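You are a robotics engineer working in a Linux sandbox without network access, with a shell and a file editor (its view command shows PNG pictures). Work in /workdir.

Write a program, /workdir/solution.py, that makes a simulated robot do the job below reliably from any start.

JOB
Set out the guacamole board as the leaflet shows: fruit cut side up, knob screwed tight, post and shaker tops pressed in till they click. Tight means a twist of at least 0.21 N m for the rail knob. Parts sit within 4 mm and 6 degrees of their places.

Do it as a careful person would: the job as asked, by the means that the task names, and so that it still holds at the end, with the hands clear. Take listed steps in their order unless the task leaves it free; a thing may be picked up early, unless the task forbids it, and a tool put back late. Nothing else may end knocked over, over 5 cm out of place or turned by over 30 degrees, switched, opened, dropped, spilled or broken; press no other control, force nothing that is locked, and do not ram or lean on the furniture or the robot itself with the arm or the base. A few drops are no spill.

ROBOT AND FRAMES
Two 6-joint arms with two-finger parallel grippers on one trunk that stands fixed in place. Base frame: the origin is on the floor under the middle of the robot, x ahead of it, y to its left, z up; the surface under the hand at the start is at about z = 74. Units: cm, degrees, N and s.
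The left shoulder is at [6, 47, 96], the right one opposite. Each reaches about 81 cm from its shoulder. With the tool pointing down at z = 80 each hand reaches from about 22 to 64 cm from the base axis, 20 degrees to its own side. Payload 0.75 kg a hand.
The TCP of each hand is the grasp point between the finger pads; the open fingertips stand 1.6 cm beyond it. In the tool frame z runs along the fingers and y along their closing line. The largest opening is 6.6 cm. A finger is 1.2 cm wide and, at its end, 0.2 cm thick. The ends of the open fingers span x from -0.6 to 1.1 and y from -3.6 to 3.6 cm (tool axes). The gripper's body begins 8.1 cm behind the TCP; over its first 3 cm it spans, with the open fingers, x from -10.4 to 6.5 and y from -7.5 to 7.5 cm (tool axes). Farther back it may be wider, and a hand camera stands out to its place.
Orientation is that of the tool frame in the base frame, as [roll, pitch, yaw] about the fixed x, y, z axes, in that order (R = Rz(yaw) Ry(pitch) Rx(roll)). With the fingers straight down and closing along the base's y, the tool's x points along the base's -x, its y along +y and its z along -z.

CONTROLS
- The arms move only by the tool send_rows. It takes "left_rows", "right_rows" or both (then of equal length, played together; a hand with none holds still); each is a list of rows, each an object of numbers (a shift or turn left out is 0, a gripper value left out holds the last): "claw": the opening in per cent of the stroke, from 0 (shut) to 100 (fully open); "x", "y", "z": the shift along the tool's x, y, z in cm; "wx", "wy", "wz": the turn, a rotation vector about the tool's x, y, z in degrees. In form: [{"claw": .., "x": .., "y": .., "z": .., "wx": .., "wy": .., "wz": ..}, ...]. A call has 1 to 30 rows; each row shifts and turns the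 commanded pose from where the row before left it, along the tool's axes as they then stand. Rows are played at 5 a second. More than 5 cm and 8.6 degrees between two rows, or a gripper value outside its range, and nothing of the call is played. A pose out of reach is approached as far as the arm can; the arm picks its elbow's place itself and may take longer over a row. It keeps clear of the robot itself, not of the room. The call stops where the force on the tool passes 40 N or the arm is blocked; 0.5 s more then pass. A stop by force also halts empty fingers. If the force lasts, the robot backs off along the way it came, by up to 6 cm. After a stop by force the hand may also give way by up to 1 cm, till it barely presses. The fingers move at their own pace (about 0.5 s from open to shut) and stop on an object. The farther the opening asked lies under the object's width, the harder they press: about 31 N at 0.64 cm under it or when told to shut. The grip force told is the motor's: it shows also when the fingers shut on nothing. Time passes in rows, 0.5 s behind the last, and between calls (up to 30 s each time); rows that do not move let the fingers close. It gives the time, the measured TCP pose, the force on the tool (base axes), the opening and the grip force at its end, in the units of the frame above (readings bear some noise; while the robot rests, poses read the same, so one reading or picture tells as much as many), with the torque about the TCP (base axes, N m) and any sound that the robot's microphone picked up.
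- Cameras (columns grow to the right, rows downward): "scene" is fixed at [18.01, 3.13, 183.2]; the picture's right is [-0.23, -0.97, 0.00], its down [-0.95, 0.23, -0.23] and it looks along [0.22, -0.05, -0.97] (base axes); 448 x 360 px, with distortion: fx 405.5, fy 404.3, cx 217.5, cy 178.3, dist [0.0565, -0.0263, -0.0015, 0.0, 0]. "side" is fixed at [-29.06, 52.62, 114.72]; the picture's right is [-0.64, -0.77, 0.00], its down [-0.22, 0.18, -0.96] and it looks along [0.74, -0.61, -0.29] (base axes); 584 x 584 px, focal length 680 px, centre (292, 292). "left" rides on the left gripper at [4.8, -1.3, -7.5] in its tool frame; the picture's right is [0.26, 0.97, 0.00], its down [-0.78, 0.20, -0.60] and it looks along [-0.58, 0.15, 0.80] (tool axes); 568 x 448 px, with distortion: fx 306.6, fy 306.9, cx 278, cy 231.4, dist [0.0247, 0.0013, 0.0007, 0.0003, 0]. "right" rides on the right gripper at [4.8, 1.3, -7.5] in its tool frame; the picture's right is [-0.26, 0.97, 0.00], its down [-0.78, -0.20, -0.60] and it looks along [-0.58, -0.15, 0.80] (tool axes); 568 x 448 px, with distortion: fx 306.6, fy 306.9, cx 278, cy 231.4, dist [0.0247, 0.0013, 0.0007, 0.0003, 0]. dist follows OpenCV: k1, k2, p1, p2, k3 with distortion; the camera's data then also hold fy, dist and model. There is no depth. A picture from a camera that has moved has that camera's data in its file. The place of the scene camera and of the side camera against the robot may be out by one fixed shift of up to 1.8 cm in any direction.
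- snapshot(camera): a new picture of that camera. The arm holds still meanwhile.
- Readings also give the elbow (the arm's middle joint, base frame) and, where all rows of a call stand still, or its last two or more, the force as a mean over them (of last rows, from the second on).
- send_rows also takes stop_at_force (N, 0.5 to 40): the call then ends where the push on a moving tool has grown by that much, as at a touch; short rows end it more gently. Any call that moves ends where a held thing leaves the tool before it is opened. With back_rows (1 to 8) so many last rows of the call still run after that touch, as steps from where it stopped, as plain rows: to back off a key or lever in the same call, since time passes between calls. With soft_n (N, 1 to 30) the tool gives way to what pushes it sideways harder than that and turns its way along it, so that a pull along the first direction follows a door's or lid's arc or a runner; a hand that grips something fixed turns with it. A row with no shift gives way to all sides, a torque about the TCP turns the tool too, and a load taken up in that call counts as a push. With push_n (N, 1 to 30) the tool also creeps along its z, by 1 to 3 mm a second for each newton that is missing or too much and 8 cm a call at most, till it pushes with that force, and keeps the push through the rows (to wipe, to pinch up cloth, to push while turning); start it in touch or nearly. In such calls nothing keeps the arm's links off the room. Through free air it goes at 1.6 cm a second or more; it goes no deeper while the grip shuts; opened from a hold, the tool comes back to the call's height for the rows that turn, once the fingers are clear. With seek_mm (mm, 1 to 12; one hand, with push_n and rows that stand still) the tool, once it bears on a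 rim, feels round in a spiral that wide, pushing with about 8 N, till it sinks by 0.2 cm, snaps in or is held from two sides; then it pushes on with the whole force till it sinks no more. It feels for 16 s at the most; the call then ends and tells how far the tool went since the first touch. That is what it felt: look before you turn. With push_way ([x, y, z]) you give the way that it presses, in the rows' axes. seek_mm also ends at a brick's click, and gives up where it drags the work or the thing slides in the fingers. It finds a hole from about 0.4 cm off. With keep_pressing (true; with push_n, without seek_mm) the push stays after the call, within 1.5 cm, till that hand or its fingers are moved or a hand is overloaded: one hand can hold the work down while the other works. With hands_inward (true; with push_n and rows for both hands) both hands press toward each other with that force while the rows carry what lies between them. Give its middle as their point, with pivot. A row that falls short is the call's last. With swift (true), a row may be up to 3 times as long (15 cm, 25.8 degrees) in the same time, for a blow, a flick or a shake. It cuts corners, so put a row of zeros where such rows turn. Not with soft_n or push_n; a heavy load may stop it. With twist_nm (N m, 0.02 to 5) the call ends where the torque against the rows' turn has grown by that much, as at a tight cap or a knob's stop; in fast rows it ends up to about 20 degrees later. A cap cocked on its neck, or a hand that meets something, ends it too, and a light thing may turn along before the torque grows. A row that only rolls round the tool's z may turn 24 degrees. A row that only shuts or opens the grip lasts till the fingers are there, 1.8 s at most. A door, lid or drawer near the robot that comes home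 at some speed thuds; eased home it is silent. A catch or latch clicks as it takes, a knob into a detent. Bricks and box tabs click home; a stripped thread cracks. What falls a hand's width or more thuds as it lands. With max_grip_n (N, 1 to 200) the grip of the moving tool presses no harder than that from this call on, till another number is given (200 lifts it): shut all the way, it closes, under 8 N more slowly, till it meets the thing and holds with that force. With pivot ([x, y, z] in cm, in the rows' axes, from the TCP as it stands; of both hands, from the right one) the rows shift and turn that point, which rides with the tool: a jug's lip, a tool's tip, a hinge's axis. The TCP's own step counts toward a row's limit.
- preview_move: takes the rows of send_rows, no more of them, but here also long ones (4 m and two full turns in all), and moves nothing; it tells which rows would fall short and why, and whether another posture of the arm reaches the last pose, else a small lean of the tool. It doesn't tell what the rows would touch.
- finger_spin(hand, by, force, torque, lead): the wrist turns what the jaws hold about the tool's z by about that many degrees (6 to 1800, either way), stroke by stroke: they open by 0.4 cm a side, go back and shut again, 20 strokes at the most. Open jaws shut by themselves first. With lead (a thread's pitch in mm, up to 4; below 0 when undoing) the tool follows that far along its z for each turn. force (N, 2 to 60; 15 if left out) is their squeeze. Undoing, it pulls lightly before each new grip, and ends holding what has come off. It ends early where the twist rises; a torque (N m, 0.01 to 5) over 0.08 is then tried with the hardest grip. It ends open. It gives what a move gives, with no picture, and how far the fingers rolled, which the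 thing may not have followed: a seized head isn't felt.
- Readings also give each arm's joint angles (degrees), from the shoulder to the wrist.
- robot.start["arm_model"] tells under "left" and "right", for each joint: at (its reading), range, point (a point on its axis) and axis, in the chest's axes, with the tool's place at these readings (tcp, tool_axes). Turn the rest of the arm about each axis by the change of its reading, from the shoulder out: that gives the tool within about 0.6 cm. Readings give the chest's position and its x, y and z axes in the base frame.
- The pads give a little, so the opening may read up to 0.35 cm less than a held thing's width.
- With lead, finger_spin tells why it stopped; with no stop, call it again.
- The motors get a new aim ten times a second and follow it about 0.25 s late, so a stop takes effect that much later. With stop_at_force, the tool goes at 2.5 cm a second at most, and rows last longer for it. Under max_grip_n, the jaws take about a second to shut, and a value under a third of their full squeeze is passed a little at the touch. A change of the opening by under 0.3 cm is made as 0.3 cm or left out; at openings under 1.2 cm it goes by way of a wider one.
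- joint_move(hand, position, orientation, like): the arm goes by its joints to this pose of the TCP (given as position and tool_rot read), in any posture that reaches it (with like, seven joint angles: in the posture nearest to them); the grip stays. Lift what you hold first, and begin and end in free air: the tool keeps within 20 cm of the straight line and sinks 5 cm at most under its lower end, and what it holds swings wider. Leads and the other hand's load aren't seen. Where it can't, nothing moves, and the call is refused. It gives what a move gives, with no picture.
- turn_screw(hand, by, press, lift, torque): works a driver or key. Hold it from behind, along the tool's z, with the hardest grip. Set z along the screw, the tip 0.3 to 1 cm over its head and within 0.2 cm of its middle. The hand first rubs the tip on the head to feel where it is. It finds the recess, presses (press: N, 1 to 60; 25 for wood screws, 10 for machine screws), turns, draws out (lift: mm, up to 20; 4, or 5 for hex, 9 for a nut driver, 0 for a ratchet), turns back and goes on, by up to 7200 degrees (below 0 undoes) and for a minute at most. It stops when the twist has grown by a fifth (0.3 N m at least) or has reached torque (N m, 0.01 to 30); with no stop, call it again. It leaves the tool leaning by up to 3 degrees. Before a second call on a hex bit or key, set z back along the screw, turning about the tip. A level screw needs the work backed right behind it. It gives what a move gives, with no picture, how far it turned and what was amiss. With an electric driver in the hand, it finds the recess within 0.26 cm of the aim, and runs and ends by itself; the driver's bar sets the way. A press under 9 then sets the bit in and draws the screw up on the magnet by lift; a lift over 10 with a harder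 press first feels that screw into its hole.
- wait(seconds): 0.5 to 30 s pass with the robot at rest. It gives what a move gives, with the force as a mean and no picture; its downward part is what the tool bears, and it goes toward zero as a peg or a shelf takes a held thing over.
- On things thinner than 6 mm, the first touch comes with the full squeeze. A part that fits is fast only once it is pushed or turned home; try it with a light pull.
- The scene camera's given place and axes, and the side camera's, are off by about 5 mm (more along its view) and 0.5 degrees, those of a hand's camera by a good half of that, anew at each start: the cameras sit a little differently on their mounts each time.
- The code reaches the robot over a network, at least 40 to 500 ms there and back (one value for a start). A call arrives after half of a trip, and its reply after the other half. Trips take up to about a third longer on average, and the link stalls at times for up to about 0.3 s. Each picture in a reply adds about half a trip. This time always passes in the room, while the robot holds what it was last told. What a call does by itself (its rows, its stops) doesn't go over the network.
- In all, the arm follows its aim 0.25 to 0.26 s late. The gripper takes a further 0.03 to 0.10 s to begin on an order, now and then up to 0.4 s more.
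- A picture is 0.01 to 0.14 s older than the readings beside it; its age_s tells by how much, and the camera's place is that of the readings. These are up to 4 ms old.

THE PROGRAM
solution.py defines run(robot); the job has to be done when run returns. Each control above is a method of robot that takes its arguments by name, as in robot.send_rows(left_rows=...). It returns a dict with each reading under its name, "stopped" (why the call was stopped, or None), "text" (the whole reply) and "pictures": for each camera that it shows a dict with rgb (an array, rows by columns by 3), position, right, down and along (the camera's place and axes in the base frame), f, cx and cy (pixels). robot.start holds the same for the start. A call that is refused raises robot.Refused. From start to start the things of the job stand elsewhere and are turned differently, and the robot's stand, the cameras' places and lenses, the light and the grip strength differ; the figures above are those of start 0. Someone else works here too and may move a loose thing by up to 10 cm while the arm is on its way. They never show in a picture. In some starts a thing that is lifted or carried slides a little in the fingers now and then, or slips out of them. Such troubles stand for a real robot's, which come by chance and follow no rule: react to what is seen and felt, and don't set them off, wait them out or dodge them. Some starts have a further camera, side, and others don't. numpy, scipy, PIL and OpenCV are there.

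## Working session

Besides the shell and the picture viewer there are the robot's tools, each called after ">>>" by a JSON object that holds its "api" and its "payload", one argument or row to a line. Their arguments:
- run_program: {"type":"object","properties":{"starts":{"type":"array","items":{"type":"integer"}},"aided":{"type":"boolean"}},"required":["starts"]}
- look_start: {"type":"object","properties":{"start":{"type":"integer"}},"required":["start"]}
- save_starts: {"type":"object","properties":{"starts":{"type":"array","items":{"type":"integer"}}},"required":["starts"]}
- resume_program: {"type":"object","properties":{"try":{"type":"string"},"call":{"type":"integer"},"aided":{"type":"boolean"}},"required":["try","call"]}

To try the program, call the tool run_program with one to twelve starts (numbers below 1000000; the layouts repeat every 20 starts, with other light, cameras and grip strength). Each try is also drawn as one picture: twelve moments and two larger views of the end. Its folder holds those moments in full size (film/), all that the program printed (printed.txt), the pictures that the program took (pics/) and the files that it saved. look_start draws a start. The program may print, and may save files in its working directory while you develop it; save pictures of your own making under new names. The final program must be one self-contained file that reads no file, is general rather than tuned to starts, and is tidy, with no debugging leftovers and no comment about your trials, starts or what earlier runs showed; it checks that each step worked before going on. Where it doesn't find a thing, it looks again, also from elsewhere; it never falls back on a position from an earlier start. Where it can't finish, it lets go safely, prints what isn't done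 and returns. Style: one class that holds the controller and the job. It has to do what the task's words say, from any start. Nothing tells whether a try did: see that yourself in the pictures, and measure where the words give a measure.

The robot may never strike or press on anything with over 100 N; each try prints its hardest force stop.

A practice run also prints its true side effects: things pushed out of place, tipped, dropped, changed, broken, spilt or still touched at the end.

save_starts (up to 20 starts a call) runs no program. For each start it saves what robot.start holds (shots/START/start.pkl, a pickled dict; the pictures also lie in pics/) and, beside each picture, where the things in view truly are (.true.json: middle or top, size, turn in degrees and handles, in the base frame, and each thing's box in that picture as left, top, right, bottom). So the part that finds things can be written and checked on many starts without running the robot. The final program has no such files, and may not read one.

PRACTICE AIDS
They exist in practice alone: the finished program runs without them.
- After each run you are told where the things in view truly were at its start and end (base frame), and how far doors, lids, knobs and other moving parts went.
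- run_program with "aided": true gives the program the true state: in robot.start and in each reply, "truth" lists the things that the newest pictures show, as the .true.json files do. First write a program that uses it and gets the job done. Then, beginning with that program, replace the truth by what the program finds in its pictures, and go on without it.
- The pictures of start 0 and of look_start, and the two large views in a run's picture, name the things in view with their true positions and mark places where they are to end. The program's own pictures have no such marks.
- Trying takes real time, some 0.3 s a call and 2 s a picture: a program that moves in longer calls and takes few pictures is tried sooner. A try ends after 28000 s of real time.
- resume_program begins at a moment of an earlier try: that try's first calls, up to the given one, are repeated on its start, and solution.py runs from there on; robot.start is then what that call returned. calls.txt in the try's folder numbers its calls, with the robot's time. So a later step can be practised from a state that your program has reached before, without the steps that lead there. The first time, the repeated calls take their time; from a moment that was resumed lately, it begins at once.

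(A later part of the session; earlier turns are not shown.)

View /workdir/tmp/a.png

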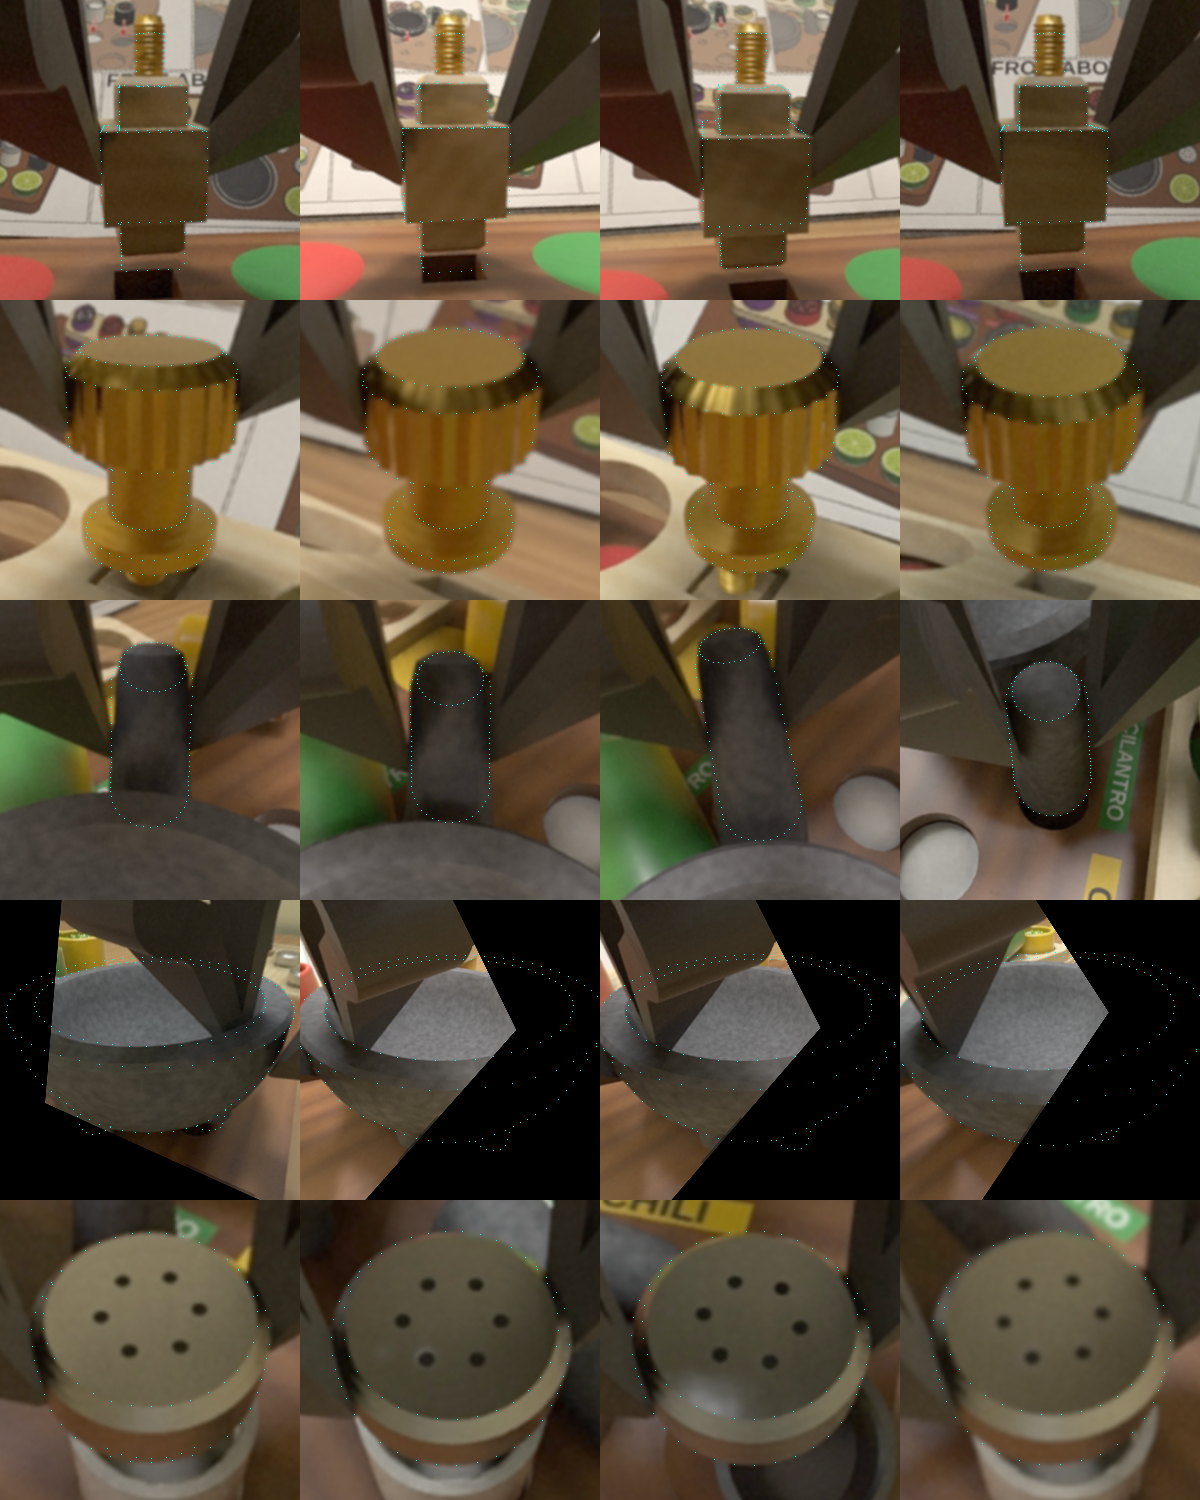

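```bash
cd /workdir && wc -l src/* && cat src/a_geo.py src/b_shape.py
```

```text
  134 src/a_geo.py
  233 src/b_shape.py
  137 src/c_vis.py
  338 src/d_ctl.py
   98 src/dev.py
  193 src/e_see.py
   85 src/f_plan.py
   91 src/g_hand.py
  119 src/h_job.py
 1428 total
"""Sets out the guacamole board as its leaflet shows.

Every part has a small solid model whose outline is fitted to the pictures. The board's own
markings tell where the hands truly are, and the fingers' edges where their cameras sit.
Lengths are in cm, angles in degrees, poses are 4 x 4 matrices in the base frame.
"""
from itertools import product
from types import SimpleNamespace

import cv2
import numpy as np
from numpy.linalg import inv, norm
from scipy.spatial.transform import Rotation

Record = type('Record', (SimpleNamespace,), {'__eq__': object.__eq__, '__hash__': object.__hash__})

UP = np.array([0., 0., 1.])
SHOULDER = {'left': np.array([6., 47., 96.]), 'right': np.array([6., -47., 96.])}
UPPER_ARM, FOREARM, HAND = 30.594, 30., 20.
STROKE = 6.6


# ---------------------------------------------------------------- poses and arm kinematics

def rot(vector):
    return cv2.Rodrigues(np.radians(np.asarray(vector, float)))[0]


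def rotvec(matrix):
    return Rotation.from_matrix(matrix[:3, :3]).as_rotvec(degrees=True)


def pose_of(position=(0, 0, 0), turn=(0, 0, 0)):
    """A pose from a position and a rotation (vector or matrix)."""
    pose = np.eye(4)
    pose[:3, :3] = turn[:3, :3] if np.ndim(turn) == 2 else rot(turn)
    pose[:3, 3] = position
    return pose


def level(position, yaw=0.):
    return pose_of(position, (0, 0, yaw))


def yaw_of(pose):
    return np.degrees(np.arctan2(pose[1, 0] - pose[0, 1], pose[0, 0] + pose[1, 1]))


def tilt_of(pose):
    return np.degrees(np.arccos(np.clip(pose[2, 2], -1, 1)))


def levelled(pose):
    """The pose set upright if it nearly is."""
    return level(pose[:3, 3] + (pose[:3, 2] - UP) * 2, yaw_of(pose)) if tilt_of(pose) < 12 else pose


def wrap(angle, period=360.):
    return (angle + period / 2) % period - period / 2


def unit(vectors):
    return vectors / (norm(vectors, axis=-1, keepdims=True) + 1e-12)


def carry(pose, points):
    return np.asarray(points, float) @ pose[:3, :3].T + pose[:3, 3]


def shifted(pose, shift):
    return pose_of(pose[:3, 3] + shift, pose)


def twist(change, centre=np.zeros(3)):
    """The motion that turns by change[3:] about centre and shifts by change[:3]."""
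    turn = rot(change[3:])
    return pose_of(centre - turn @ centre + change[:3], turn)


def difference(goal, pose):
    return np.r_[goal[:3, 3] - pose[:3, 3], rotvec(goal[:3, :3] @ pose[:3, :3].T)]


def tool_pose(position, yaw=0., lean=0., roll=0.):
    """The tool pointing down and leaning forward along yaw, then rolled about its own z."""
    return pose_of(position, rot((0, 0, yaw)) @ rot((0, 180 - lean, 0)) @ rot((0, 0, roll)))


def bearing(side, position):
    away = position[:2] - SHOULDER[side][:2]
    return np.degrees(np.arctan2(away[1], away[0]))


def joints_of(side, poses):
    """Waist, shoulder, elbow bend, forearm roll, wrist bend and hand roll for one or many tool poses."""
    x, y, z = np.moveaxis(poses[..., :3, 3] - HAND * poses[..., :3, 2] - SHOULDER[side], -1, 0)
    waist = np.arctan2(y, x)
    bend = np.arccos(np.clip((x**2 + y**2 + z**2 - UPPER_ARM**2 - FOREARM**2) / (2 * UPPER_ARM * FOREARM), -1, 1))
    rise = np.arctan2(z, np.hypot(x, y)) + np.arctan2(FOREARM * np.sin(bend), UPPER_ARM + FOREARM * np.cos(bend))
    forearm = Rotation.from_euler('ZY', np.c_[waist.ravel(), (bend - rise + np.pi / 2).ravel()]).inv().as_matrix()
    hand = np.moveaxis(forearm.reshape(waist.shape + (3, 3)) @ poses[..., :3, :3], (-2, -1), (0, 1))
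    return np.degrees(np.stack([waist, -rise, bend, np.arctan2(hand[1, 2], hand[0, 2]),
                                np.arccos(np.clip(hand[2, 2], -1, 1)), np.arctan2(hand[2, 1], -hand[2, 0])], -1))


def chain(side, joints):
    """The tool pose, and each joint's axis and place."""
    pose, axes, places = pose_of(SHOULDER[side]), [], []
    for angle, axis, length in zip(joints, (2, 1, 1, 0, 1, 0), (0, UPPER_ARM, FOREARM, 0, HAND, 0)):
        axes.append(pose[:3, axis])
        places.append(pose[:3, 3])
        turn = rot(np.eye(3)[axis] * angle)
        pose = pose @ pose_of(turn[:, 0] * length, turn)
    return pose @ pose_of(turn=(0, 90, 0)), np.array(axes), np.array(places)


def joint_torques(side, joints, force):
    """What a force at the TCP asks of each joint (N m)."""
    pose, axes, places = chain(side, joints)
    return (np.cross(pose[:3, 3] - places, force) * axes).sum(1) / 100


def weight_torques(side, joints, load):
    """What the arm's weight and a load (kg) ask of each joint (N m)."""
    pose, axes, places = chain(side, joints)
    lumps = ((2, places[1:3].mean(0), .8), (3, places[2:4].mean(0), .75),
             (6, carry(pose, (-1, 0, -11)), .9), (6, pose[:3, 3], load))
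    torques = np.zeros(6)
    for count, place, mass in lumps:
        lever = place - places[:count]
        torques[:count] += .098 * mass * (lever[:, 0] * axes[:count, 1] - lever[:, 1] * axes[:count, 0])
    return torques


# ---------------------------------------------------------------- shapes of the parts

def circle(radius=1., centre=(0, 0), count=36):
    angles = np.arange(count) * 2 * np.pi / count
    return centre + radius * np.c_[np.cos(angles), np.sin(angles)]


def oblong(half_x=1., half_y=1., centre=(0, 0), corner=0.):
    angles = np.radians(np.linspace(0, 90, 7) if corner else [45])
    return centre + np.vstack([
        np.multiply(signs, (half_x - corner, half_y - corner))
        + corner * np.c_[np.cos(angles + k * np.pi / 2), np.sin(angles + k * np.pi / 2)]
        for k, signs in enumerate(((1, 1), (-1, 1), (-1, -1), (1, -1)))])


def egg(half_x, half_y, centre=(0, 0), taper=.23, fullness=.1):
    """An avocado's outline, with the pointed end toward +y."""
    x, y = circle(count=48).T
    return centre + np.c_[half_x * x * (1 - taper * y + fullness * y * y), half_y * y]


def spread(starts, ends, spacing):
    """Points spread evenly along segments, with each one's direction and segment number."""
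    counts = np.maximum(1, np.round(norm(ends - starts, axis=1) / spacing)).astype(int)
    which = np.repeat(np.arange(len(starts)), counts)
    share = np.concatenate([(np.arange(n) + .5) / n for n in counts])[:, None]
    return starts[which] + share * (ends - starts)[which], unit(ends - starts)[which], which


def piece(section, *profile, at=(0, 0)):
    """A convex section that is scaled by a profile of (scale, height) pairs."""
    scales, heights = np.array(profile, float).T
    sides = unit(np.roll(section, -1, 0) - section) @ np.array([[0, -1], [1, 0]])
    rings = np.array([np.c_[at + s * section, np.full(len(section), z)] for s, z in profile])
    return Record(at=np.array(at), scales=scales, heights=heights, rings=rings, sides=sides,
                  extents=(sides * section).sum(1), round=np.ptp(norm(section, axis=1)) < 1e-6 and len(section) > 8)


def solid(*pieces, hollows=(), marks=(), spacing=.35, core=None, **facts):
    """A part's model: its pieces and hollows, the lines marked on its top, and all edges that may show.

    Its core is some points inside it, at which a picture shows the part's colour from any side.
    """
    edges = []
    for p in pieces:
        onward = np.roll(p.rings, -1, 1)
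        faces = unit(np.cross(onward[:-1] - p.rings[:-1], p.rings[1:] - p.rings[:-1]))
        lid = np.broadcast_to(UP, faces[:1].shape)
        stack = np.concatenate([-lid, faces, lid])
        for group in ((p.rings, onward, stack[:-1], stack[1:]),
                      (p.rings[:-1], p.rings[1:], faces, np.roll(faces, 1, 1))):
            starts, ends, one, other = (g.reshape(-1, 3) for g in group)
            points, ways, which = spread(starts, ends, spacing)
            edges.append(np.stack([points, ways, one[which], other[which]]))
    height = max(p.heights[-1] for p in pieces)
    for mark in marks:
        ring = np.c_[mark, np.full(len(mark), height)]
        points, ways, _ = spread(ring, np.roll(ring, -1, 0), min(spacing, .45))
        edges.append(np.stack([points, ways, UP + 0 * ways, UP + 0 * ways]))
    points, ways, one, other = np.concatenate(edges, 1)
    corners = np.vstack([p.rings[:, ::1 + len(p.sides) // 18].reshape(-1, 3) for p in pieces])
    if core is None:
        core = .6 * corners[::1 + len(corners) // 17] + .24 * height * UP
    return Record(pieces=pieces, hollows=hollows, points=points, ways=ways, one=one, other=other,
                  height=height, corners=corners, core=core,
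                  sharp=((one * other).sum(1) < .8) | (one[:, 2] * other[:, 2] == 1),
                  radius=norm(corners[:, :2], axis=1).max(), **facts)


def piece_distance(p, points):
    flat, z = points[..., :2] - p.at, points[..., 2]
    scale = np.interp(z, p.heights, p.scales)
    if p.round:
        aside = np.hypot(flat[..., 0], flat[..., 1]) - scale
    else:
        aside = (flat @ p.sides.T - scale[..., None] * p.extents).max(-1)
    above = np.maximum(z - p.heights[-1], p.heights[0] - z)
    return np.hypot(np.maximum(aside, 0), np.maximum(above, 0)) + np.minimum(np.maximum(aside, above), 0)


def distance(shape, points):
    """How far points (in the part's frame) lie outside the part; below zero inside."""
    outside = np.min([piece_distance(p, points) for p in shape.pieces], 0)
    return np.max([outside] + [-piece_distance(p, points) for p in shape.hollows], 0)


def outline(shape, pose, eye):
    """Points and directions of the edges that show from the eye."""
    sight = unit(carry(inv(pose), eye) - shape.points)
    one, other = (sight * shape.one).sum(1) > 0, (sight * shape.other).sum(1) > 0
    shown = np.flatnonzero((one != other) | (shape.sharp & one))
    if len(shape.pieces) > 1:
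        rays = shape.points[shown, None] + sight[shown, None] * np.geomspace(.08, 5, 14)[:, None]
        shown = shown[distance(shape, rays).min(1) > -.02]
    ways = np.where(shape.sharp[shown, None], shape.ways[shown],
                    unit(np.cross(shape.one[shown] + shape.other[shown], sight[shown])))
    return carry(pose, shape.points[shown]), ways @ pose[:3, :3].T


def holds(width, point, leans=range(-150, 151, 5), yaws=(0,), depth=.7, cant=0., cost=0.):
    """Ways to pinch a part at a point that lies some depth behind the fingertips, as tool poses in its frame."""
    return [Record(width=width, cost=cost,
                   pose=level(point, yaw) @ pose_of(turn=(cant, 0, 0)) @ tool_pose((0, 0, 0), 0, lean)
                   @ pose_of(depth * UP - FINGERTIP)) for lean in leans for yaw in yaws]


FINGERTIP = np.array([.3, 0., 1.55])
TABLE, TRAY_FLOOR, THICKNESS = 74., .5, 2.35
RAIL_X = 7.86
CUP_Y = {'onion cup': 10.95, 'tomato cup': 4.73, 'cilantro cup': -4.73, 'chili cup': -10.95}
POT_AT = {'salt pot': (-2.22, -10.03), 'pepper pot': (-2.22, -15.06)}
LIME_AT = ((-8.23, -8.83), (-8.23, -14.85))
AVOCADO_AT = ((-.8, 11.31), (-8.01, 11.31))
PESTLE_AT, MORTAR_AT = (1.59, -6.43), (-4.21, 0.)
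FLAT_SPOTS = ((1.5, -1.5), (1.5, 1.5), (1.5, 4.8), (-8.8, 4.3), (-8.6, -3.8), (-4.8, 6.3))
FEET = -circle(3.01, count=3)
ROUND, SQUARE = circle(), oblong()

BOARD = solid(
    piece(oblong(11.51, 18.07, corner=1.6), (1, -THICKNESS), (1, 0)), spacing=1.,
    marks=[circle(2.33, (RAIL_X, y)) for y in CUP_Y.values()]
    + [oblong(.576, 2.635, (4.14, y)) for y in CUP_Y.values()]
    + [oblong(.79, .79, (RAIL_X, 0)), circle(1.45, PESTLE_AT, 28)]
    + [circle(1.76, at) for at in POT_AT.values()] + [circle(2.14, at) for at in LIME_AT]
    + [circle(.985, MORTAR_AT + foot, 24) for foot in FEET] + [egg(2.18, 3.29, at) for at in AVOCADO_AT])
RAIL = solid(piece(oblong(2.9, 14.05, corner=1.24), (1, 0), (1, 1.2)), spacing=.6, period=180, mass=.08,
             marks=[circle(2.27, (0, y)) for y in CUP_Y.values()] + [oblong(.82, .82)],
             hollows=[piece(ROUND, (2.27, -9), (2.27, 9), at=(0, y)) for y in CUP_Y.values()])
POST = solid(piece(SQUARE, (.77, 0), (.77, 1.35)), piece(SQUARE, (1.2, 1.35), (1.2, 3.42)),
             piece(SQUARE, (.78, 3.42), (.78, 4.45)), piece(circle(count=16), (.35, 4.45), (.35, 5.7)),
             core=np.c_[circle(.12, count=8), (4.9, 5.4) * 4], spacing=.25, period=90, mass=.02)
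KNOB = solid(piece(ROUND, (1.2, 0), (1.2, .3), (.7, .6)), piece(ROUND, (.7, .6), (.7, 2.05)),
             piece(ROUND, (1.46, 2.05), (1.46, 3.39), (1.21, 3.7)), spacing=.25, period=0, mass=.05)
CUP = solid(piece(ROUND, (1.85, 0), (2., .15), (2.16, 5.23)), marks=[circle(1.86)], period=0, mass=.06)
MORTAR = solid(piece(circle(count=60), (2.9, 1.07), (4.22, 2.3), (5.04, 4), (5.25, 5.8)),
               *[piece(circle(count=16), (.77, 0), (.77, 2), at=foot) for foot in FEET],
               hollows=[piece(ROUND, (2, 2.2), (3.2, 2.9), (4, 4.2), (4.34, 5.8), (4.34, 20))],
               marks=[circle(4.34, count=60)], spacing=.45, period=120, mass=.4)
PESTLE = solid(piece(ROUND, (.9, 0), (1.38, .7), (1.22, 2.5), (1.04, 4.5), (.87, 6.6), (.68, 7)), period=0, mass=.07)
POT = solid(piece(ROUND, (1.55, 0), (1.65, .1), (1.67, 4.2)), marks=[circle(1.4)], period=0, mass=.04)
TOP = solid(piece(ROUND, (1.35, 0), (1.35, .7)), piece(ROUND, (1.72, .7), (1.72, 1.58), (1.5, 1.97)), period=0, mass=.02)
LIME = solid(piece(ROUND, (1.1, 0), (1.8, .65), (2.23, 1.45), (2.48, 2.73)), marks=[circle(2.11)], period=0, mass=.04)
AVOCADO = solid(piece(egg(2.59, 3.97, taper=.27, fullness=.12), (.42, 0), (.72, .65), (.9, 1.45), (1, 2.7)),
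                marks=[circle(1.61, (0, -1.03), 28)], spacing=.45, period=360, mass=.07)
TRAY = solid(piece(oblong(15.5, 11.5, corner=1.5), (1, 0), (1, 1.1)), marks=[oblong(15, 11, corner=1)],
             hollows=[piece(oblong(14.9, 10.9), (1, TRAY_FLOOR), (1, 30))], spacing=1.2, period=180)
LEAFLET = solid(piece(oblong(.15, 21.1), (1, 0), (1, 29.8)), spacing=1.5, period=360)

# How each part may be held, and with how many newtons.
HOLDS = {
    RAIL: (31, holds(5.1, (0, 0, .95), range(0, 61, 5), depth=.4)
           + [hold for y in (7.84, -7.84) for hold in holds(1.9, (0, y, .95), range(0, 61, 5), depth=.4, cost=2)]),
    POST: (31, holds(2.4, (0, 0, 2.65))),
    KNOB: (31, holds(2.9, (0, 0, 3.))),
    CUP: (14, holds(4.3, (0, 0, 4.65))),
    MORTAR: (31, [hold for turn in range(0, 120, 10) for side in (1, -1)
                  for hold in holds(1.1, rot((0, 0, turn)) @ (0, 4.72 * side, 5), range(0, 46, 5), (turn,), 1.4, -9 * side)]),
    PESTLE: (20, holds(1.9, (0, 0, 5.6), depth=1.)),
    POT: (14, holds(3.3, (0, 0, 3.4), depth=1.)),
    TOP: (25, holds(3.45, (0, 0, 1.6), depth=.6)),
    LIME: (4, holds(5., (0, 0, 2.6), depth=1.2)),
    AVOCADO: (4, holds(5.2, (0, -.8, 2.6), yaws=(90, -90), depth=1.3))}

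# Cuts through a finger: z, least and most x, and its inner and outer y from the fingertip's face.
FINGER = np.array([[1.55, -.16, .82, 0, .26], [-2, -1.43, 1.54, .36, 1.78], [-3, -1.8, 1.75, .46, 2.25],
                   [-4.4, -2.3, 2., .6, 3.5], [-6, -2.8, 2.3, .75, 3.6]])
CAMERA_MOUNT = {'left': pose_of((4.82, -1.27, -7.5), (-31.13, -24., 72.4)),
                'right': pose_of((4.82, 1.27, -7.5), (-25.66, -33.4, 100.78))}


def grasps_of(shape):
    """A part's holds from all sides that look alike: tables of tool poses in its frame, of widths and of costs."""
    sides = [level((0, 0, 0), yaw) for yaw in range(0, 360, shape.period or 10)]
    return [np.array([[value(hold, side) for side in sides] for hold in HOLDS[shape][1]])
            for value in (lambda hold, side: side @ hold.pose, lambda hold, _: hold.width, lambda hold, _: hold.cost)]


def finger_cuts(width):
    """The corners of both fingers' cuts in the tool frame: finger, cut, corner, xyz."""
    return np.array([[[(x, sign * (width / 2 + y), z) for x in xs for y in ys]
                      for z, xs, ys in ((c[0], c[1:3], c[3:]) for c in FINGER)] for sign in (1, -1)])


def hand_points(width):
    """Points all over the hand in the tool frame, fingers first."""
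    cuts = finger_cuts(width)
    fingers = spread(cuts[:, :-1].reshape(-1, 3), cuts[:, 1:].reshape(-1, 3), .8)[0]
    return np.vstack([cuts[:, 0].reshape(-1, 3), fingers, grid((-3.2, 3.2), span(7.6, 1.9), (-7.7, -11)),
                      grid((-10.8, -7, 6.9), span(3.2, 1.6), (-7.7, -11)), grid((5.2,), span(2.6, 1.3), (-6.3,)),
                      grid((-4, 4), (-4, 0, 4), (-15, -19, -23))])


def finger_edges(width):
    lines = np.array([[(.811, .014, 1.54), (-.153, .014, 1.54)], [(-.153, .014, 1.54), (-2.136, .561, -4)],
                      [(.811, .252, 1.54), (1.538, 1.773, -2)]]) + (0, width / 2, 0)
    lines = np.vstack([lines, lines * (1, -1, 1)])
    return spread(lines[:, 0], lines[:, 1], .15)[:2]


# The things on the table, each with its lightness and two hues.
THINGS = (('leaflet', LEAFLET, None), ('tray', TRAY, None), ('tray', TRAY, None), ('rail', RAIL, None),
          ('mortar', MORTAR, (-.42, .04, .04)), ('onion cup', CUP, (-.05, .33, 0)),
          ('tomato cup', CUP, (-.36, .85, .53)), ('cilantro cup', CUP, (-.42, -.3, .35)),
          ('lime', LIME, (.39, -.06, .42)), ('lime', LIME, (.39, -.06, .42)),
          ('avocado', AVOCADO, (.16, .04, .5)), ('avocado', AVOCADO, (.16, .04, .5)),
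          ('chili cup', CUP, (-.28, .36, .95)), ('knob', KNOB, (.15, .25, .72)),
          ('pestle', PESTLE, (-.54, .06, .08)), ('pepper pot', POT, (-.6, .1, .13)),
          ('salt pot', POT, (.47, .05, .06)), ('shaker top', TOP, (.3, .04, .05)),
          ('shaker top', TOP, (.3, .04, .05)), ('post', POST, (-.05, .3, .74)))


def stances(shape, fallen=False):
    """The ways a thing may stand, or lie, on a surface at the origin."""
    if shape in (LEAFLET, TRAY):
        return [level((0, 0, 0), yaw) @ pose_of(turn=(0, 30 * (shape is LEAFLET), 0)) for yaw in span(15, 2.5)]
    if shape is RAIL:
        return [level((0, 0, 0), yaw) for yaw in span(90, 3) if (abs(yaw) > 15) == fallen]
    if not fallen:
        return [level((0, 0, 0), yaw) for yaw in np.arange(0, shape.period or 1, 15)]
    if shape.height < 1.5 * shape.radius:
        return [pose @ pose_of(shape.height * UP, (0, 180, 0)) for pose in stances(shape)]
    lying = [pose_of(turn=(0, 90, 0)) @ level(-shape.core.mean(0) * UP, roll)
             for roll in np.arange(0, shape.period or 1, 45)]
    return [level((0, 0, -lowest(shape, pose)), yaw) @ pose for pose in lying for yaw in range(0, 360, 20)]


def lowest(shape, pose):
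    return carry(pose, shape.corners)[:, 2].min()


def middle_of(shape, pose):
    return carry(pose, (0, 0, shape.height / 2))
```

```bash
cd /workdir && cat src/d_ctl.py
```

```text
# ---------------------------------------------------------------- the controller and the job

STIFFNESS = np.array([4.1, 4.1, 4.2, 1.5, 2., .6])     # N m for each degree that a joint is held back
SAG = np.array([0, .165, .15, .1, .1, 0])              # degrees for each N m of weight
STICK = np.array([.27, .15, .2, .12, .15, .3])         # degrees that a joint trails by friction,
STICK_BY_LOAD = np.array([0, .09, .08, 0, 0, 0])       # and as much more for each N m of weight
LOWEST_ANGLES, HIGHEST_ANGLES = (-120, -130, 20, -150, 10, -168), (120, 30, 150, 150, 115, 168)
# Expected errors of an arm's readings: joint zeros, joint give, shift of the base, twist of the hand.
ARM_SLACK = np.r_[1., 1., 1.5, 3.5, 3., 3., [.08] * 4, [.5] * 3, [.05] * 3, [.25] * 3]
# Where each hand looks from at first: its place in the board's frame (y to its own side), yaw and lean.
VIEWPOINTS = ((-18, 10, 16, -25, 0), (-10, 18, 14, -65, 10), (-24, 27, 18, 0, 0), (-20, 39, 18, -10, 0),
              (-6, 38, 18, -25, 5), (-4, 27, 17, 10, 15), (-4, 16, 16, 15, 20))
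CELL, MAP_CORNER = .2, np.array([0., -70.])
MARGINS, MARGIN_COSTS = (.2, .6, 1., 1.8), np.array([30., 3., 1., .4])
LEG_COST, NEVER = 5., 1e3


class Job:
    """Holds what is known of the arms and the parts, and works through the leaflet's steps."""

    def __init__(self, robot):
        self.robot = robot
        self.reading, self.sounds = robot.start, ''
        self.things = [Record(name=name, shape=shape, paint=paint, pose=None, done=False)
                       for name, shape, paint in THINGS]
        self.errors = np.zeros(3 + 2 * len(ARM_SLACK))      # the board's x, y and yaw, then both arms' errors
        self.doubt = np.diag(np.r_[2., 2., 1., ARM_SLACK, ARM_SLACK]**2)
        self.left, self.right = self.arms = [
            Record(side=side, sign=sign, share=slice(3 + k * len(ARM_SLACK), 3 + (k + 1) * len(ARM_SLACK)),
                   told_mount=inv(self.read_pose(side)) @ make_view(robot.start['pictures'][side], side).told,
                   mount=CAMERA_MOUNT[side], command=None, heading=np.zeros(6), trail=np.zeros((2, 6)),
                   held=None, grip=None, trim=np.zeros(6), trim_at=np.zeros(3), read=self.read_pose(side))
            for k, (side, sign) in enumerate((('left', 1), ('right', -1)))]

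    # ------------------------------------------------------------ where the hands truly are

    def read_pose(self, side):
        turn = Rotation.from_euler('xyz', self.reading[side + '_tool_rot'], degrees=True).as_matrix()
        return pose_of(self.reading[side + '_position'], turn)

    def width(self, arm):
        return self.reading[arm.side + '_width']

    def board(self, errors=None):
        x, y, yaw = (self.errors if errors is None else errors)[:3]
        return level((x, y, TABLE + THICKNESS), yaw)

    @staticmethod
    def weight(arm, joints):
        return weight_torques(arm.side, joints, arm.held.shape.mass if arm.held else 0.)

    def modelled(self, arm, read, errors):
        """The tool's true pose that a reading stands for, given the arms' errors."""
        own, joints = errors[arm.share], joints_of(arm.side, read)
        joints = joints + own[:6] + np.r_[0, own[6:10], 0] * self.weight(arm, joints)
        return shifted(chain(arm.side, joints)[0], own[10:13]) @ twist(own[13:])

    @staticmethod
    def trim(arm, pose):
        """What the last picture showed beyond the model; it fades with the distance from there."""
        return twist(arm.trim * np.exp(-(norm(pose[:3, 3] - arm.trim_at) / 8)**2), pose[:3, 3])

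    def tool(self, arm):
        pose = self.modelled(arm, arm.read, self.errors)
        return self.trim(arm, pose) @ pose

    def joints_for(self, arm, pose):
        """The joint readings at which the tool truly has this pose."""
        own = self.errors[arm.share]
        joints = joints_of(arm.side, shifted(inv(self.trim(arm, pose)) @ pose @ inv(twist(own[13:])), -own[10:13]))
        joints = joints - own[:6]
        return joints - np.r_[0, own[6:10], 0] * self.weight(arm, joints)

    def leeway(self, arm, poses):
        """Degrees left to the nearest joint limit or stretched joint; below zero a pose is ruled out."""
        joints = joints_of(arm.side, poses) - self.errors[arm.share][:6]
        return np.minimum(joints - LOWEST_ANGLES, HIGHEST_ANGLES - joints).min(-1)

    def learn_errors(self, arm, tool, firmness):
        """A Kalman update of the board's place and the arms' errors from a tool pose seen against the board."""
        seen, errors = inv(self.board()) @ tool, self.errors
        noise = 4 * inv(firmness + 1e-4 * np.eye(6)) + np.diag([.04] * 3 + [.1] * 3)**2

        def miss(guess):
            return difference(self.board(guess) @ seen, self.modelled(arm, arm.read, guess))

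        for _ in range(2):
            now, slopes = miss(errors), np.zeros((6, len(errors)))
            for k in np.r_[:3, arm.share]:
                slopes[:, k] = (now - miss(errors + .01 * np.eye(len(errors))[k])) / .01
            gain = self.doubt @ slopes.T @ inv(slopes @ self.doubt @ slopes.T + noise)
            errors = self.errors + gain @ (now + slopes @ (errors - self.errors))
        for thing in self.known():
            if self.ground(thing.pose[:3, 3]) == TABLE + THICKNESS:
                thing.pose = self.board(errors) @ inv(self.board()) @ thing.pose
        self.errors, self.doubt = errors, self.doubt - gain @ slopes @ self.doubt
        arm.trim = np.diag([.04] * 3 + [.1] * 3)**2 @ inv(noise) @ miss(errors)
        arm.trim_at = tool[:3, 3]

    # ------------------------------------------------------------ moving

    def call(self, control, **arguments):
        self.reading = getattr(self.robot, control)(**arguments)
        for arm in self.arms:
            arm.read = self.read_pose(arm.side)
            if arm.held:
                arm.held.pose = self.tool(arm) @ arm.grip
        self.sounds += str(self.reading.get('heard', ''))
        return self.reading

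    def lead(self, arm, joints, heading):
        """How far each joint's command must lie from its aim, against weight and, when heading on, friction."""
        weight = self.weight(arm, joints)
        learnt = arm.trail[0] * (1 - heading) / 2 + arm.trail[1] * (1 + heading) / 2
        return heading * (STICK + STICK_BY_LOAD * abs(weight)) - SAG * weight + learnt

    def rest(self, arm):
        """Sets a known command under which the arm stays where it is."""
        joints = joints_of(arm.side, arm.read)
        arm.heading = np.zeros(6)
        command = chain(arm.side, joints + self.lead(arm, joints, arm.heading))[0]
        self.call('joint_move', hand=arm.side, position=command[:3, 3].tolist(),
                  orientation=Rotation.from_matrix(command[:3, :3]).as_euler('xyz', degrees=True).tolist(),
                  like=list(self.reading[arm.side + '_joint angles']))
        arm.command = command

    def send(self, arm, commands, widths=None, **options):
        """Plays commanded poses (and openings) as rows. False if the robot stopped them."""
        rows = []
        for k, command in enumerate(commands):
            change = difference(command, arm.command)
            count = int(max(norm(change[:3]) / 4.9, norm(change[3:]) / 8.4)) + 1
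            for _ in range(count):
                step = inv(arm.command) @ twist(change / count, arm.command[:3, 3]) @ arm.command
                values = np.round(np.r_[step[:3, 3], rotvec(step)], 2)
                rows.append(dict(zip(('x', 'y', 'z', 'wx', 'wy', 'wz'), values.tolist())))
                if widths is not None:
                    rows[-1]['claw'] = float(np.clip(100 * widths[min(k, len(widths) - 1)] / STROKE, 0, 100))
                arm.command = arm.command @ pose_of(values[:3], values[3:])
        for first in range(0, len(rows), 30):
            reply = self.call('send_rows', **{arm.side + '_rows': rows[first:first + 30]}, **options)
            if reply['stopped'] or 'out of reach' in reply['text']:
                note('STOPPED', self.reading['stopped'])  #DBG
                self.rest(arm)
                return False
        return True

    def follow(self, arm, path, width=None, **options):
        """Takes the tool through true poses, one a row, with each joint led through its friction."""
        start = joints_of(arm.side, arm.read)
        aims = np.array([start] + [self.joints_for(arm, pose) for pose in path])
        beyond = joints_of(arm.side, arm.command) - start - self.lead(arm, start, arm.heading)
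        commands, turned_at, farthest = [], start, start
        for aim in aims[1:]:
            turning = (abs(aim - farthest) > .05) & ((aim - farthest) * arm.heading <= 0)
            turned_at = np.where(turning, farthest, turned_at)
            arm.heading = np.where(turning, np.sign(aim - farthest), arm.heading)
            farthest = np.where((aim - farthest) * arm.heading > 0, aim, farthest)
            beyond = np.where(turning, 0, np.clip(beyond, -.5, .5))
            lead = self.lead(arm, aim, arm.heading) + beyond * np.exp(-abs(aim - start).max() / 10)
            commands.append(chain(arm.side, aim + lead)[0])
        if not self.send(arm, commands, None if width is None else [width], **options):
            return False
        miss = aims[-1] - joints_of(arm.side, arm.read)
        trace_move(arm, aims[-1], aims[-1] - turned_at, lead + miss, self.weight(arm, aims[-1]), miss, aims[-1] - aims[-2])  #DBG
        if abs(miss).max() < 1.5:
            for joint in np.flatnonzero(abs(aims[-1] - turned_at) > 1):
                arm.trail[int(arm.heading[joint] > 0), joint] += .25 * np.clip(miss[joint], -.4, .4)
        return True

    @staticmethod
    def line(start, *goals, pace=3.5):
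        """Poses along straight lines through the goals, about pace cm apart and closer at both ends."""
        stops = [start, *goals]
        changes = [difference(goal, pose) for pose, goal in zip(stops, goals)]
        marks = np.cumsum([0] + [max(norm(c[:3]) / pace, norm(c[3:]) / min(7.5, 4 * pace), 1e-6) for c in changes])
        count = int(np.ceil(marks[-1] + min(1.4, marks[-1])))
        speeds = np.minimum(1, np.minimum((np.arange(count) + 1) / 2, (np.arange(count)[::-1] + .8) / 2.5))
        path = []
        for mark in np.cumsum(speeds) / speeds.sum() * marks[-1]:
            leg = min(np.searchsorted(marks, mark) - 1, len(changes) - 1)
            share = (mark - marks[leg]) / (marks[leg + 1] - marks[leg])
            path.append(twist(share * changes[leg], stops[leg][:3, 3]) @ stops[leg])
        return path

    def move(self, arm, *goals, pace=3.5, **options):
        return self.follow(arm, self.line(self.tool(arm), *goals, pace=pace), **options)

    def steer(self, arm, point, shift):
        """The tool pose that has a point of the tool shifted while the wrist's joints stay as they are."""
        joints, place = joints_of(arm.side, arm.read), carry(self.tool(arm), point)
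        _, axes, places = chain(arm.side, joints)
        joints[:3] += np.linalg.solve(np.radians(np.cross(axes[:3], place - places[:3])).T, shift)
        pose = self.modelled(arm, chain(arm.side, joints)[0], self.errors)
        return self.trim(arm, pose) @ pose

    def settle(self, arm, point, target, within):
        """Nudges waist and elbow till the shoulder alone would lower a point of the tool onto the target."""
        for _ in range(5):
            joints, command = joints_of(arm.side, arm.read), joints_of(arm.side, arm.command)
            _, axes, places = chain(arm.side, joints)
            place = carry(self.tool(arm), point)
            slopes = np.radians(np.cross(axes[:3], place - places[:3]))
            step = np.linalg.solve(slopes.T, target - place)
            miss = step * norm(np.cross(slopes, unit(slopes[1])), axis=1)
            note('   settle', miss[::2], 'cmd', (command - joints)[:3])  #DBG
            if norm(miss) < within:
                return
            heading = np.r_[np.sign(step) * (abs(miss) > .6 * within), 0, 0, 0]
            arm.heading = np.where(heading, heading, arm.heading)
            slack = heading * (joints + self.lead(arm, joints, heading * (.7, 0, .5, 0, 0, 0)) - command)
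            nudge = heading * (np.maximum(slack, 0) + np.r_[np.minimum(.8 * abs(step), 1), 0, 0, 0])
            self.send(arm, [chain(arm.side, command + nudge)[0]])

    def lower(self, arm, point, height):
        """Lowers a point of the tool to a height by the shoulder alone, since the other joints then stay put."""
        joints, command = joints_of(arm.side, arm.read), joints_of(arm.side, arm.command)
        place = carry(self.tool(arm), point)
        turn = np.degrees(max(place[2] - height, 0) / norm((place - SHOULDER[arm.side])[:2]))
        arm.heading[1] = 1
        first = (joints + self.lead(arm, joints, arm.heading))[1]
        self.send(arm, [chain(arm.side, np.r_[command[0], angle, command[2:]])[0]
                        for angle in np.linspace(first, first + turn, 3 + int(turn / .8))[1:]])

    # ------------------------------------------------------------ looking

    def find_mount(self, arm, view):
        """Finds where the hand's camera sits, from the open fingers' edges in its picture."""
        points, ways = finger_edges(self.width(arm))
        view.pose = CAMERA_MOUNT[arm.side]
        shifts = grid(span(.7, .06), span(.7, .06), span(1.2, .12)) @ view.pose[:3, :3].T
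        best = shifts[sweep(view, cv2.GaussianBlur(view.field, (0, 0), 1.5), points, ways, shifts).argmax()]
        found = fit(lambda pose, _: (carry(pose, points), ways), pose_of(best), [(view, view.free)],
                    [.3] * 3 + [.2] * 3, view.pose[:3, 3])
        note('mount', arm.side, found.quality, found.pose[:3, 3])  #DBG
        if found.quality > .7:
            arm.mount = inv(found.pose) @ view.pose
        return found.quality > .7

    def mask_for(self, view):
        """The pixels in which no known part hides the board."""
        mask = view.free.copy()
        for thing in self.known():
            if thing.shape not in (TRAY, LEAFLET):
                blot(mask, view, carry(thing.pose, thing.shape.corners), 3 if view.near else 1)
        return mask

    def fit_board(self, view, centre, starts, slack, windows):
        """Fits the board, with the rail once that is fast on it, to a picture."""
        mask, rail = self.mask_for(view), self.named('rail')[0]

        def edges_of(pose, eye):
            points, ways = outline(BOARD, pose, eye)
            at = pixels(view, points)
            shown = sample(mask, at, cv2.INTER_NEAREST) == sample(view.free, at, cv2.INTER_NEAREST)
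            moved = pose @ inv(self.board())
            return np.vstack([points[shown], carry(moved, more)]), np.vstack([ways[shown], more_ways @ moved[:3, :3].T])

        more = more_ways = np.zeros((0, 3))
        if self.named('knob')[0].done:
            more, more_ways = self.edges(rail, rail.pose, view.pose[:3, 3])
        return max((fit(edges_of, start, [(view, view.free)], slack, centre, windows) for start in starts),
                   key=lambda found: found.support)

    def board_guesses(self, view, poses, shifts, blur):
        """The few best matches of the board among some poses, each tried at many shifts."""
        field = cv2.GaussianBlur(view.field * self.mask_for(view)[..., None], (0, 0), blur)
        ranked = []
        for pose in poses:
            points, ways = outline(BOARD, pose, view.pose[:3, 3])
            scores = sweep(view, field, points[::3], ways[::3], shifts)
            ranked.append((scores.max(), shifted(pose, shifts[scores.argmax()])))
        return [pose for _, pose in sorted(ranked, key=lambda entry: -entry[0])[:4]]

    def find_board(self, view):
        """Finds the board anywhere on the table in a picture from a fixed camera."""
        poses = [level((50, 0, TABLE + THICKNESS), yaw) for yaw in span(40, 2)]
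        guesses = self.board_guesses(view, poses, grid(span(20, .4), span(30, .4), [0]), 1)
        found = self.fit_board(view, guesses[0][:3, 3], guesses, [1, 1, 1.5, .3, .3, 2], (3, 3, 2, 2))
        note('board', found.quality, found.seen, found.pose[:3, 3], yaw_of(found.pose))  #DBG
        return found.pose if found.quality > .35 else None

    def find_grip(self, arm, view):
        """Measures how the held thing lies in the fingers; the view's pose is in the tool frame."""
        shape, centre = arm.held.shape, FINGERTIP - .5 * UP
        changes = [np.zeros(6)] + [np.r_[x, 0, z, 0, turn, 0] for x, z, turn in grid(*[span(.5, .5)] * 2, span(12, 12))]
        best = None
        for change in changes:
            found = fit(lambda pose, eye: outline(shape, pose, eye), twist(change, centre) @ arm.grip,
                        [(view, view.free)], [.3, .1, .3, 3, 8, 3], centre, (12, 9, 6, 4, 3, 2, 2))
            if best is None or found.quality > best.quality + .03:
                best = found
            if best.quality > .55:
                break
        note('   grip', best.quality, best.seen, difference(best.pose, arm.grip))  #DBG
        if best.quality > .35:
            arm.grip = best.pose

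    def hand_view(self, arm, picture):
        """A hand camera's picture with its true pose, checked against the board wherever that shows."""
        view = make_view(picture, arm.side)
        arm.read, arm.trim = view.told @ inv(arm.told_mount), np.zeros(6)
        view.pose = arm.mount
        for finger in finger_cuts(self.width(arm)):
            for cut in range(len(finger) - 1):
                blot(view.free, view, finger[cut:cut + 2].reshape(-1, 3), 4)
        tool = self.tool(arm)
        if arm.held:
            self.find_grip(arm, view)
            arm.held.pose = tool @ arm.grip
        view.pose, view.anchored, centre = tool @ arm.mount, False, tool[:3, 3]
        unsure = np.diag(self.doubt)[arm.share][3:6].sum() > 2
        slack = [1.] * 3 + [3.] * 3 if unsure else [.15] * 3 + [.4] * 3
        found = self.fit_board(view, centre, [self.board()], slack, (8, 5, 3, 2, 2))
        if found.seen > .2 and (unsure or found.quality < .55):
            turns = grid(*[span(6, 3) if unsure else span(1.5, 1.5)] * 3)
            poses = [twist(np.r_[0, 0, 0, turn], centre) @ self.board() for turn in turns]
            shifts = grid(span(3.5, .25), span(3.5, .25), [0]) if unsure else grid(*[span(1.5, .15)] * 2, span(.4, .4))
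            other = self.fit_board(view, centre, self.board_guesses(view, poses, shifts, 2.5), [1.] * 3 + [3.] * 3,
                                   (12, 9, 7, 5, 4, 3, 2, 2))
            if other.quality > .55 and other.support > 1.1 * found.support:
                found = other
                self.doubt[:3, :3] += np.diag([.3, .3, .5])**2
        if found.quality > .55 and found.support > (100 if unsure else 40 if found.quality < .8 else 20):
            view.anchored = True
            note('   innov', difference(self.board() @ inv(found.pose) @ tool, tool))  #DBG
            self.learn_errors(arm, self.board() @ inv(found.pose) @ tool, found.firmness)
            view.pose = self.tool(arm) @ arm.mount
            if arm.held:
                arm.held.pose = self.tool(arm) @ arm.grip
        view.arm, view.read, view.board = arm, arm.read, self.board()
        note('  view', arm.side, view.anchored, 'q', found.quality, 'seen', found.seen, 'sup', found.support, unsure)  #DBG
        trace_view(self, view, picture, arm)  #DBG
        return view

    def look(self, arm):
        return self.hand_view(arm, self.robot.snapshot(camera=arm.side)['pictures'][arm.side])
```

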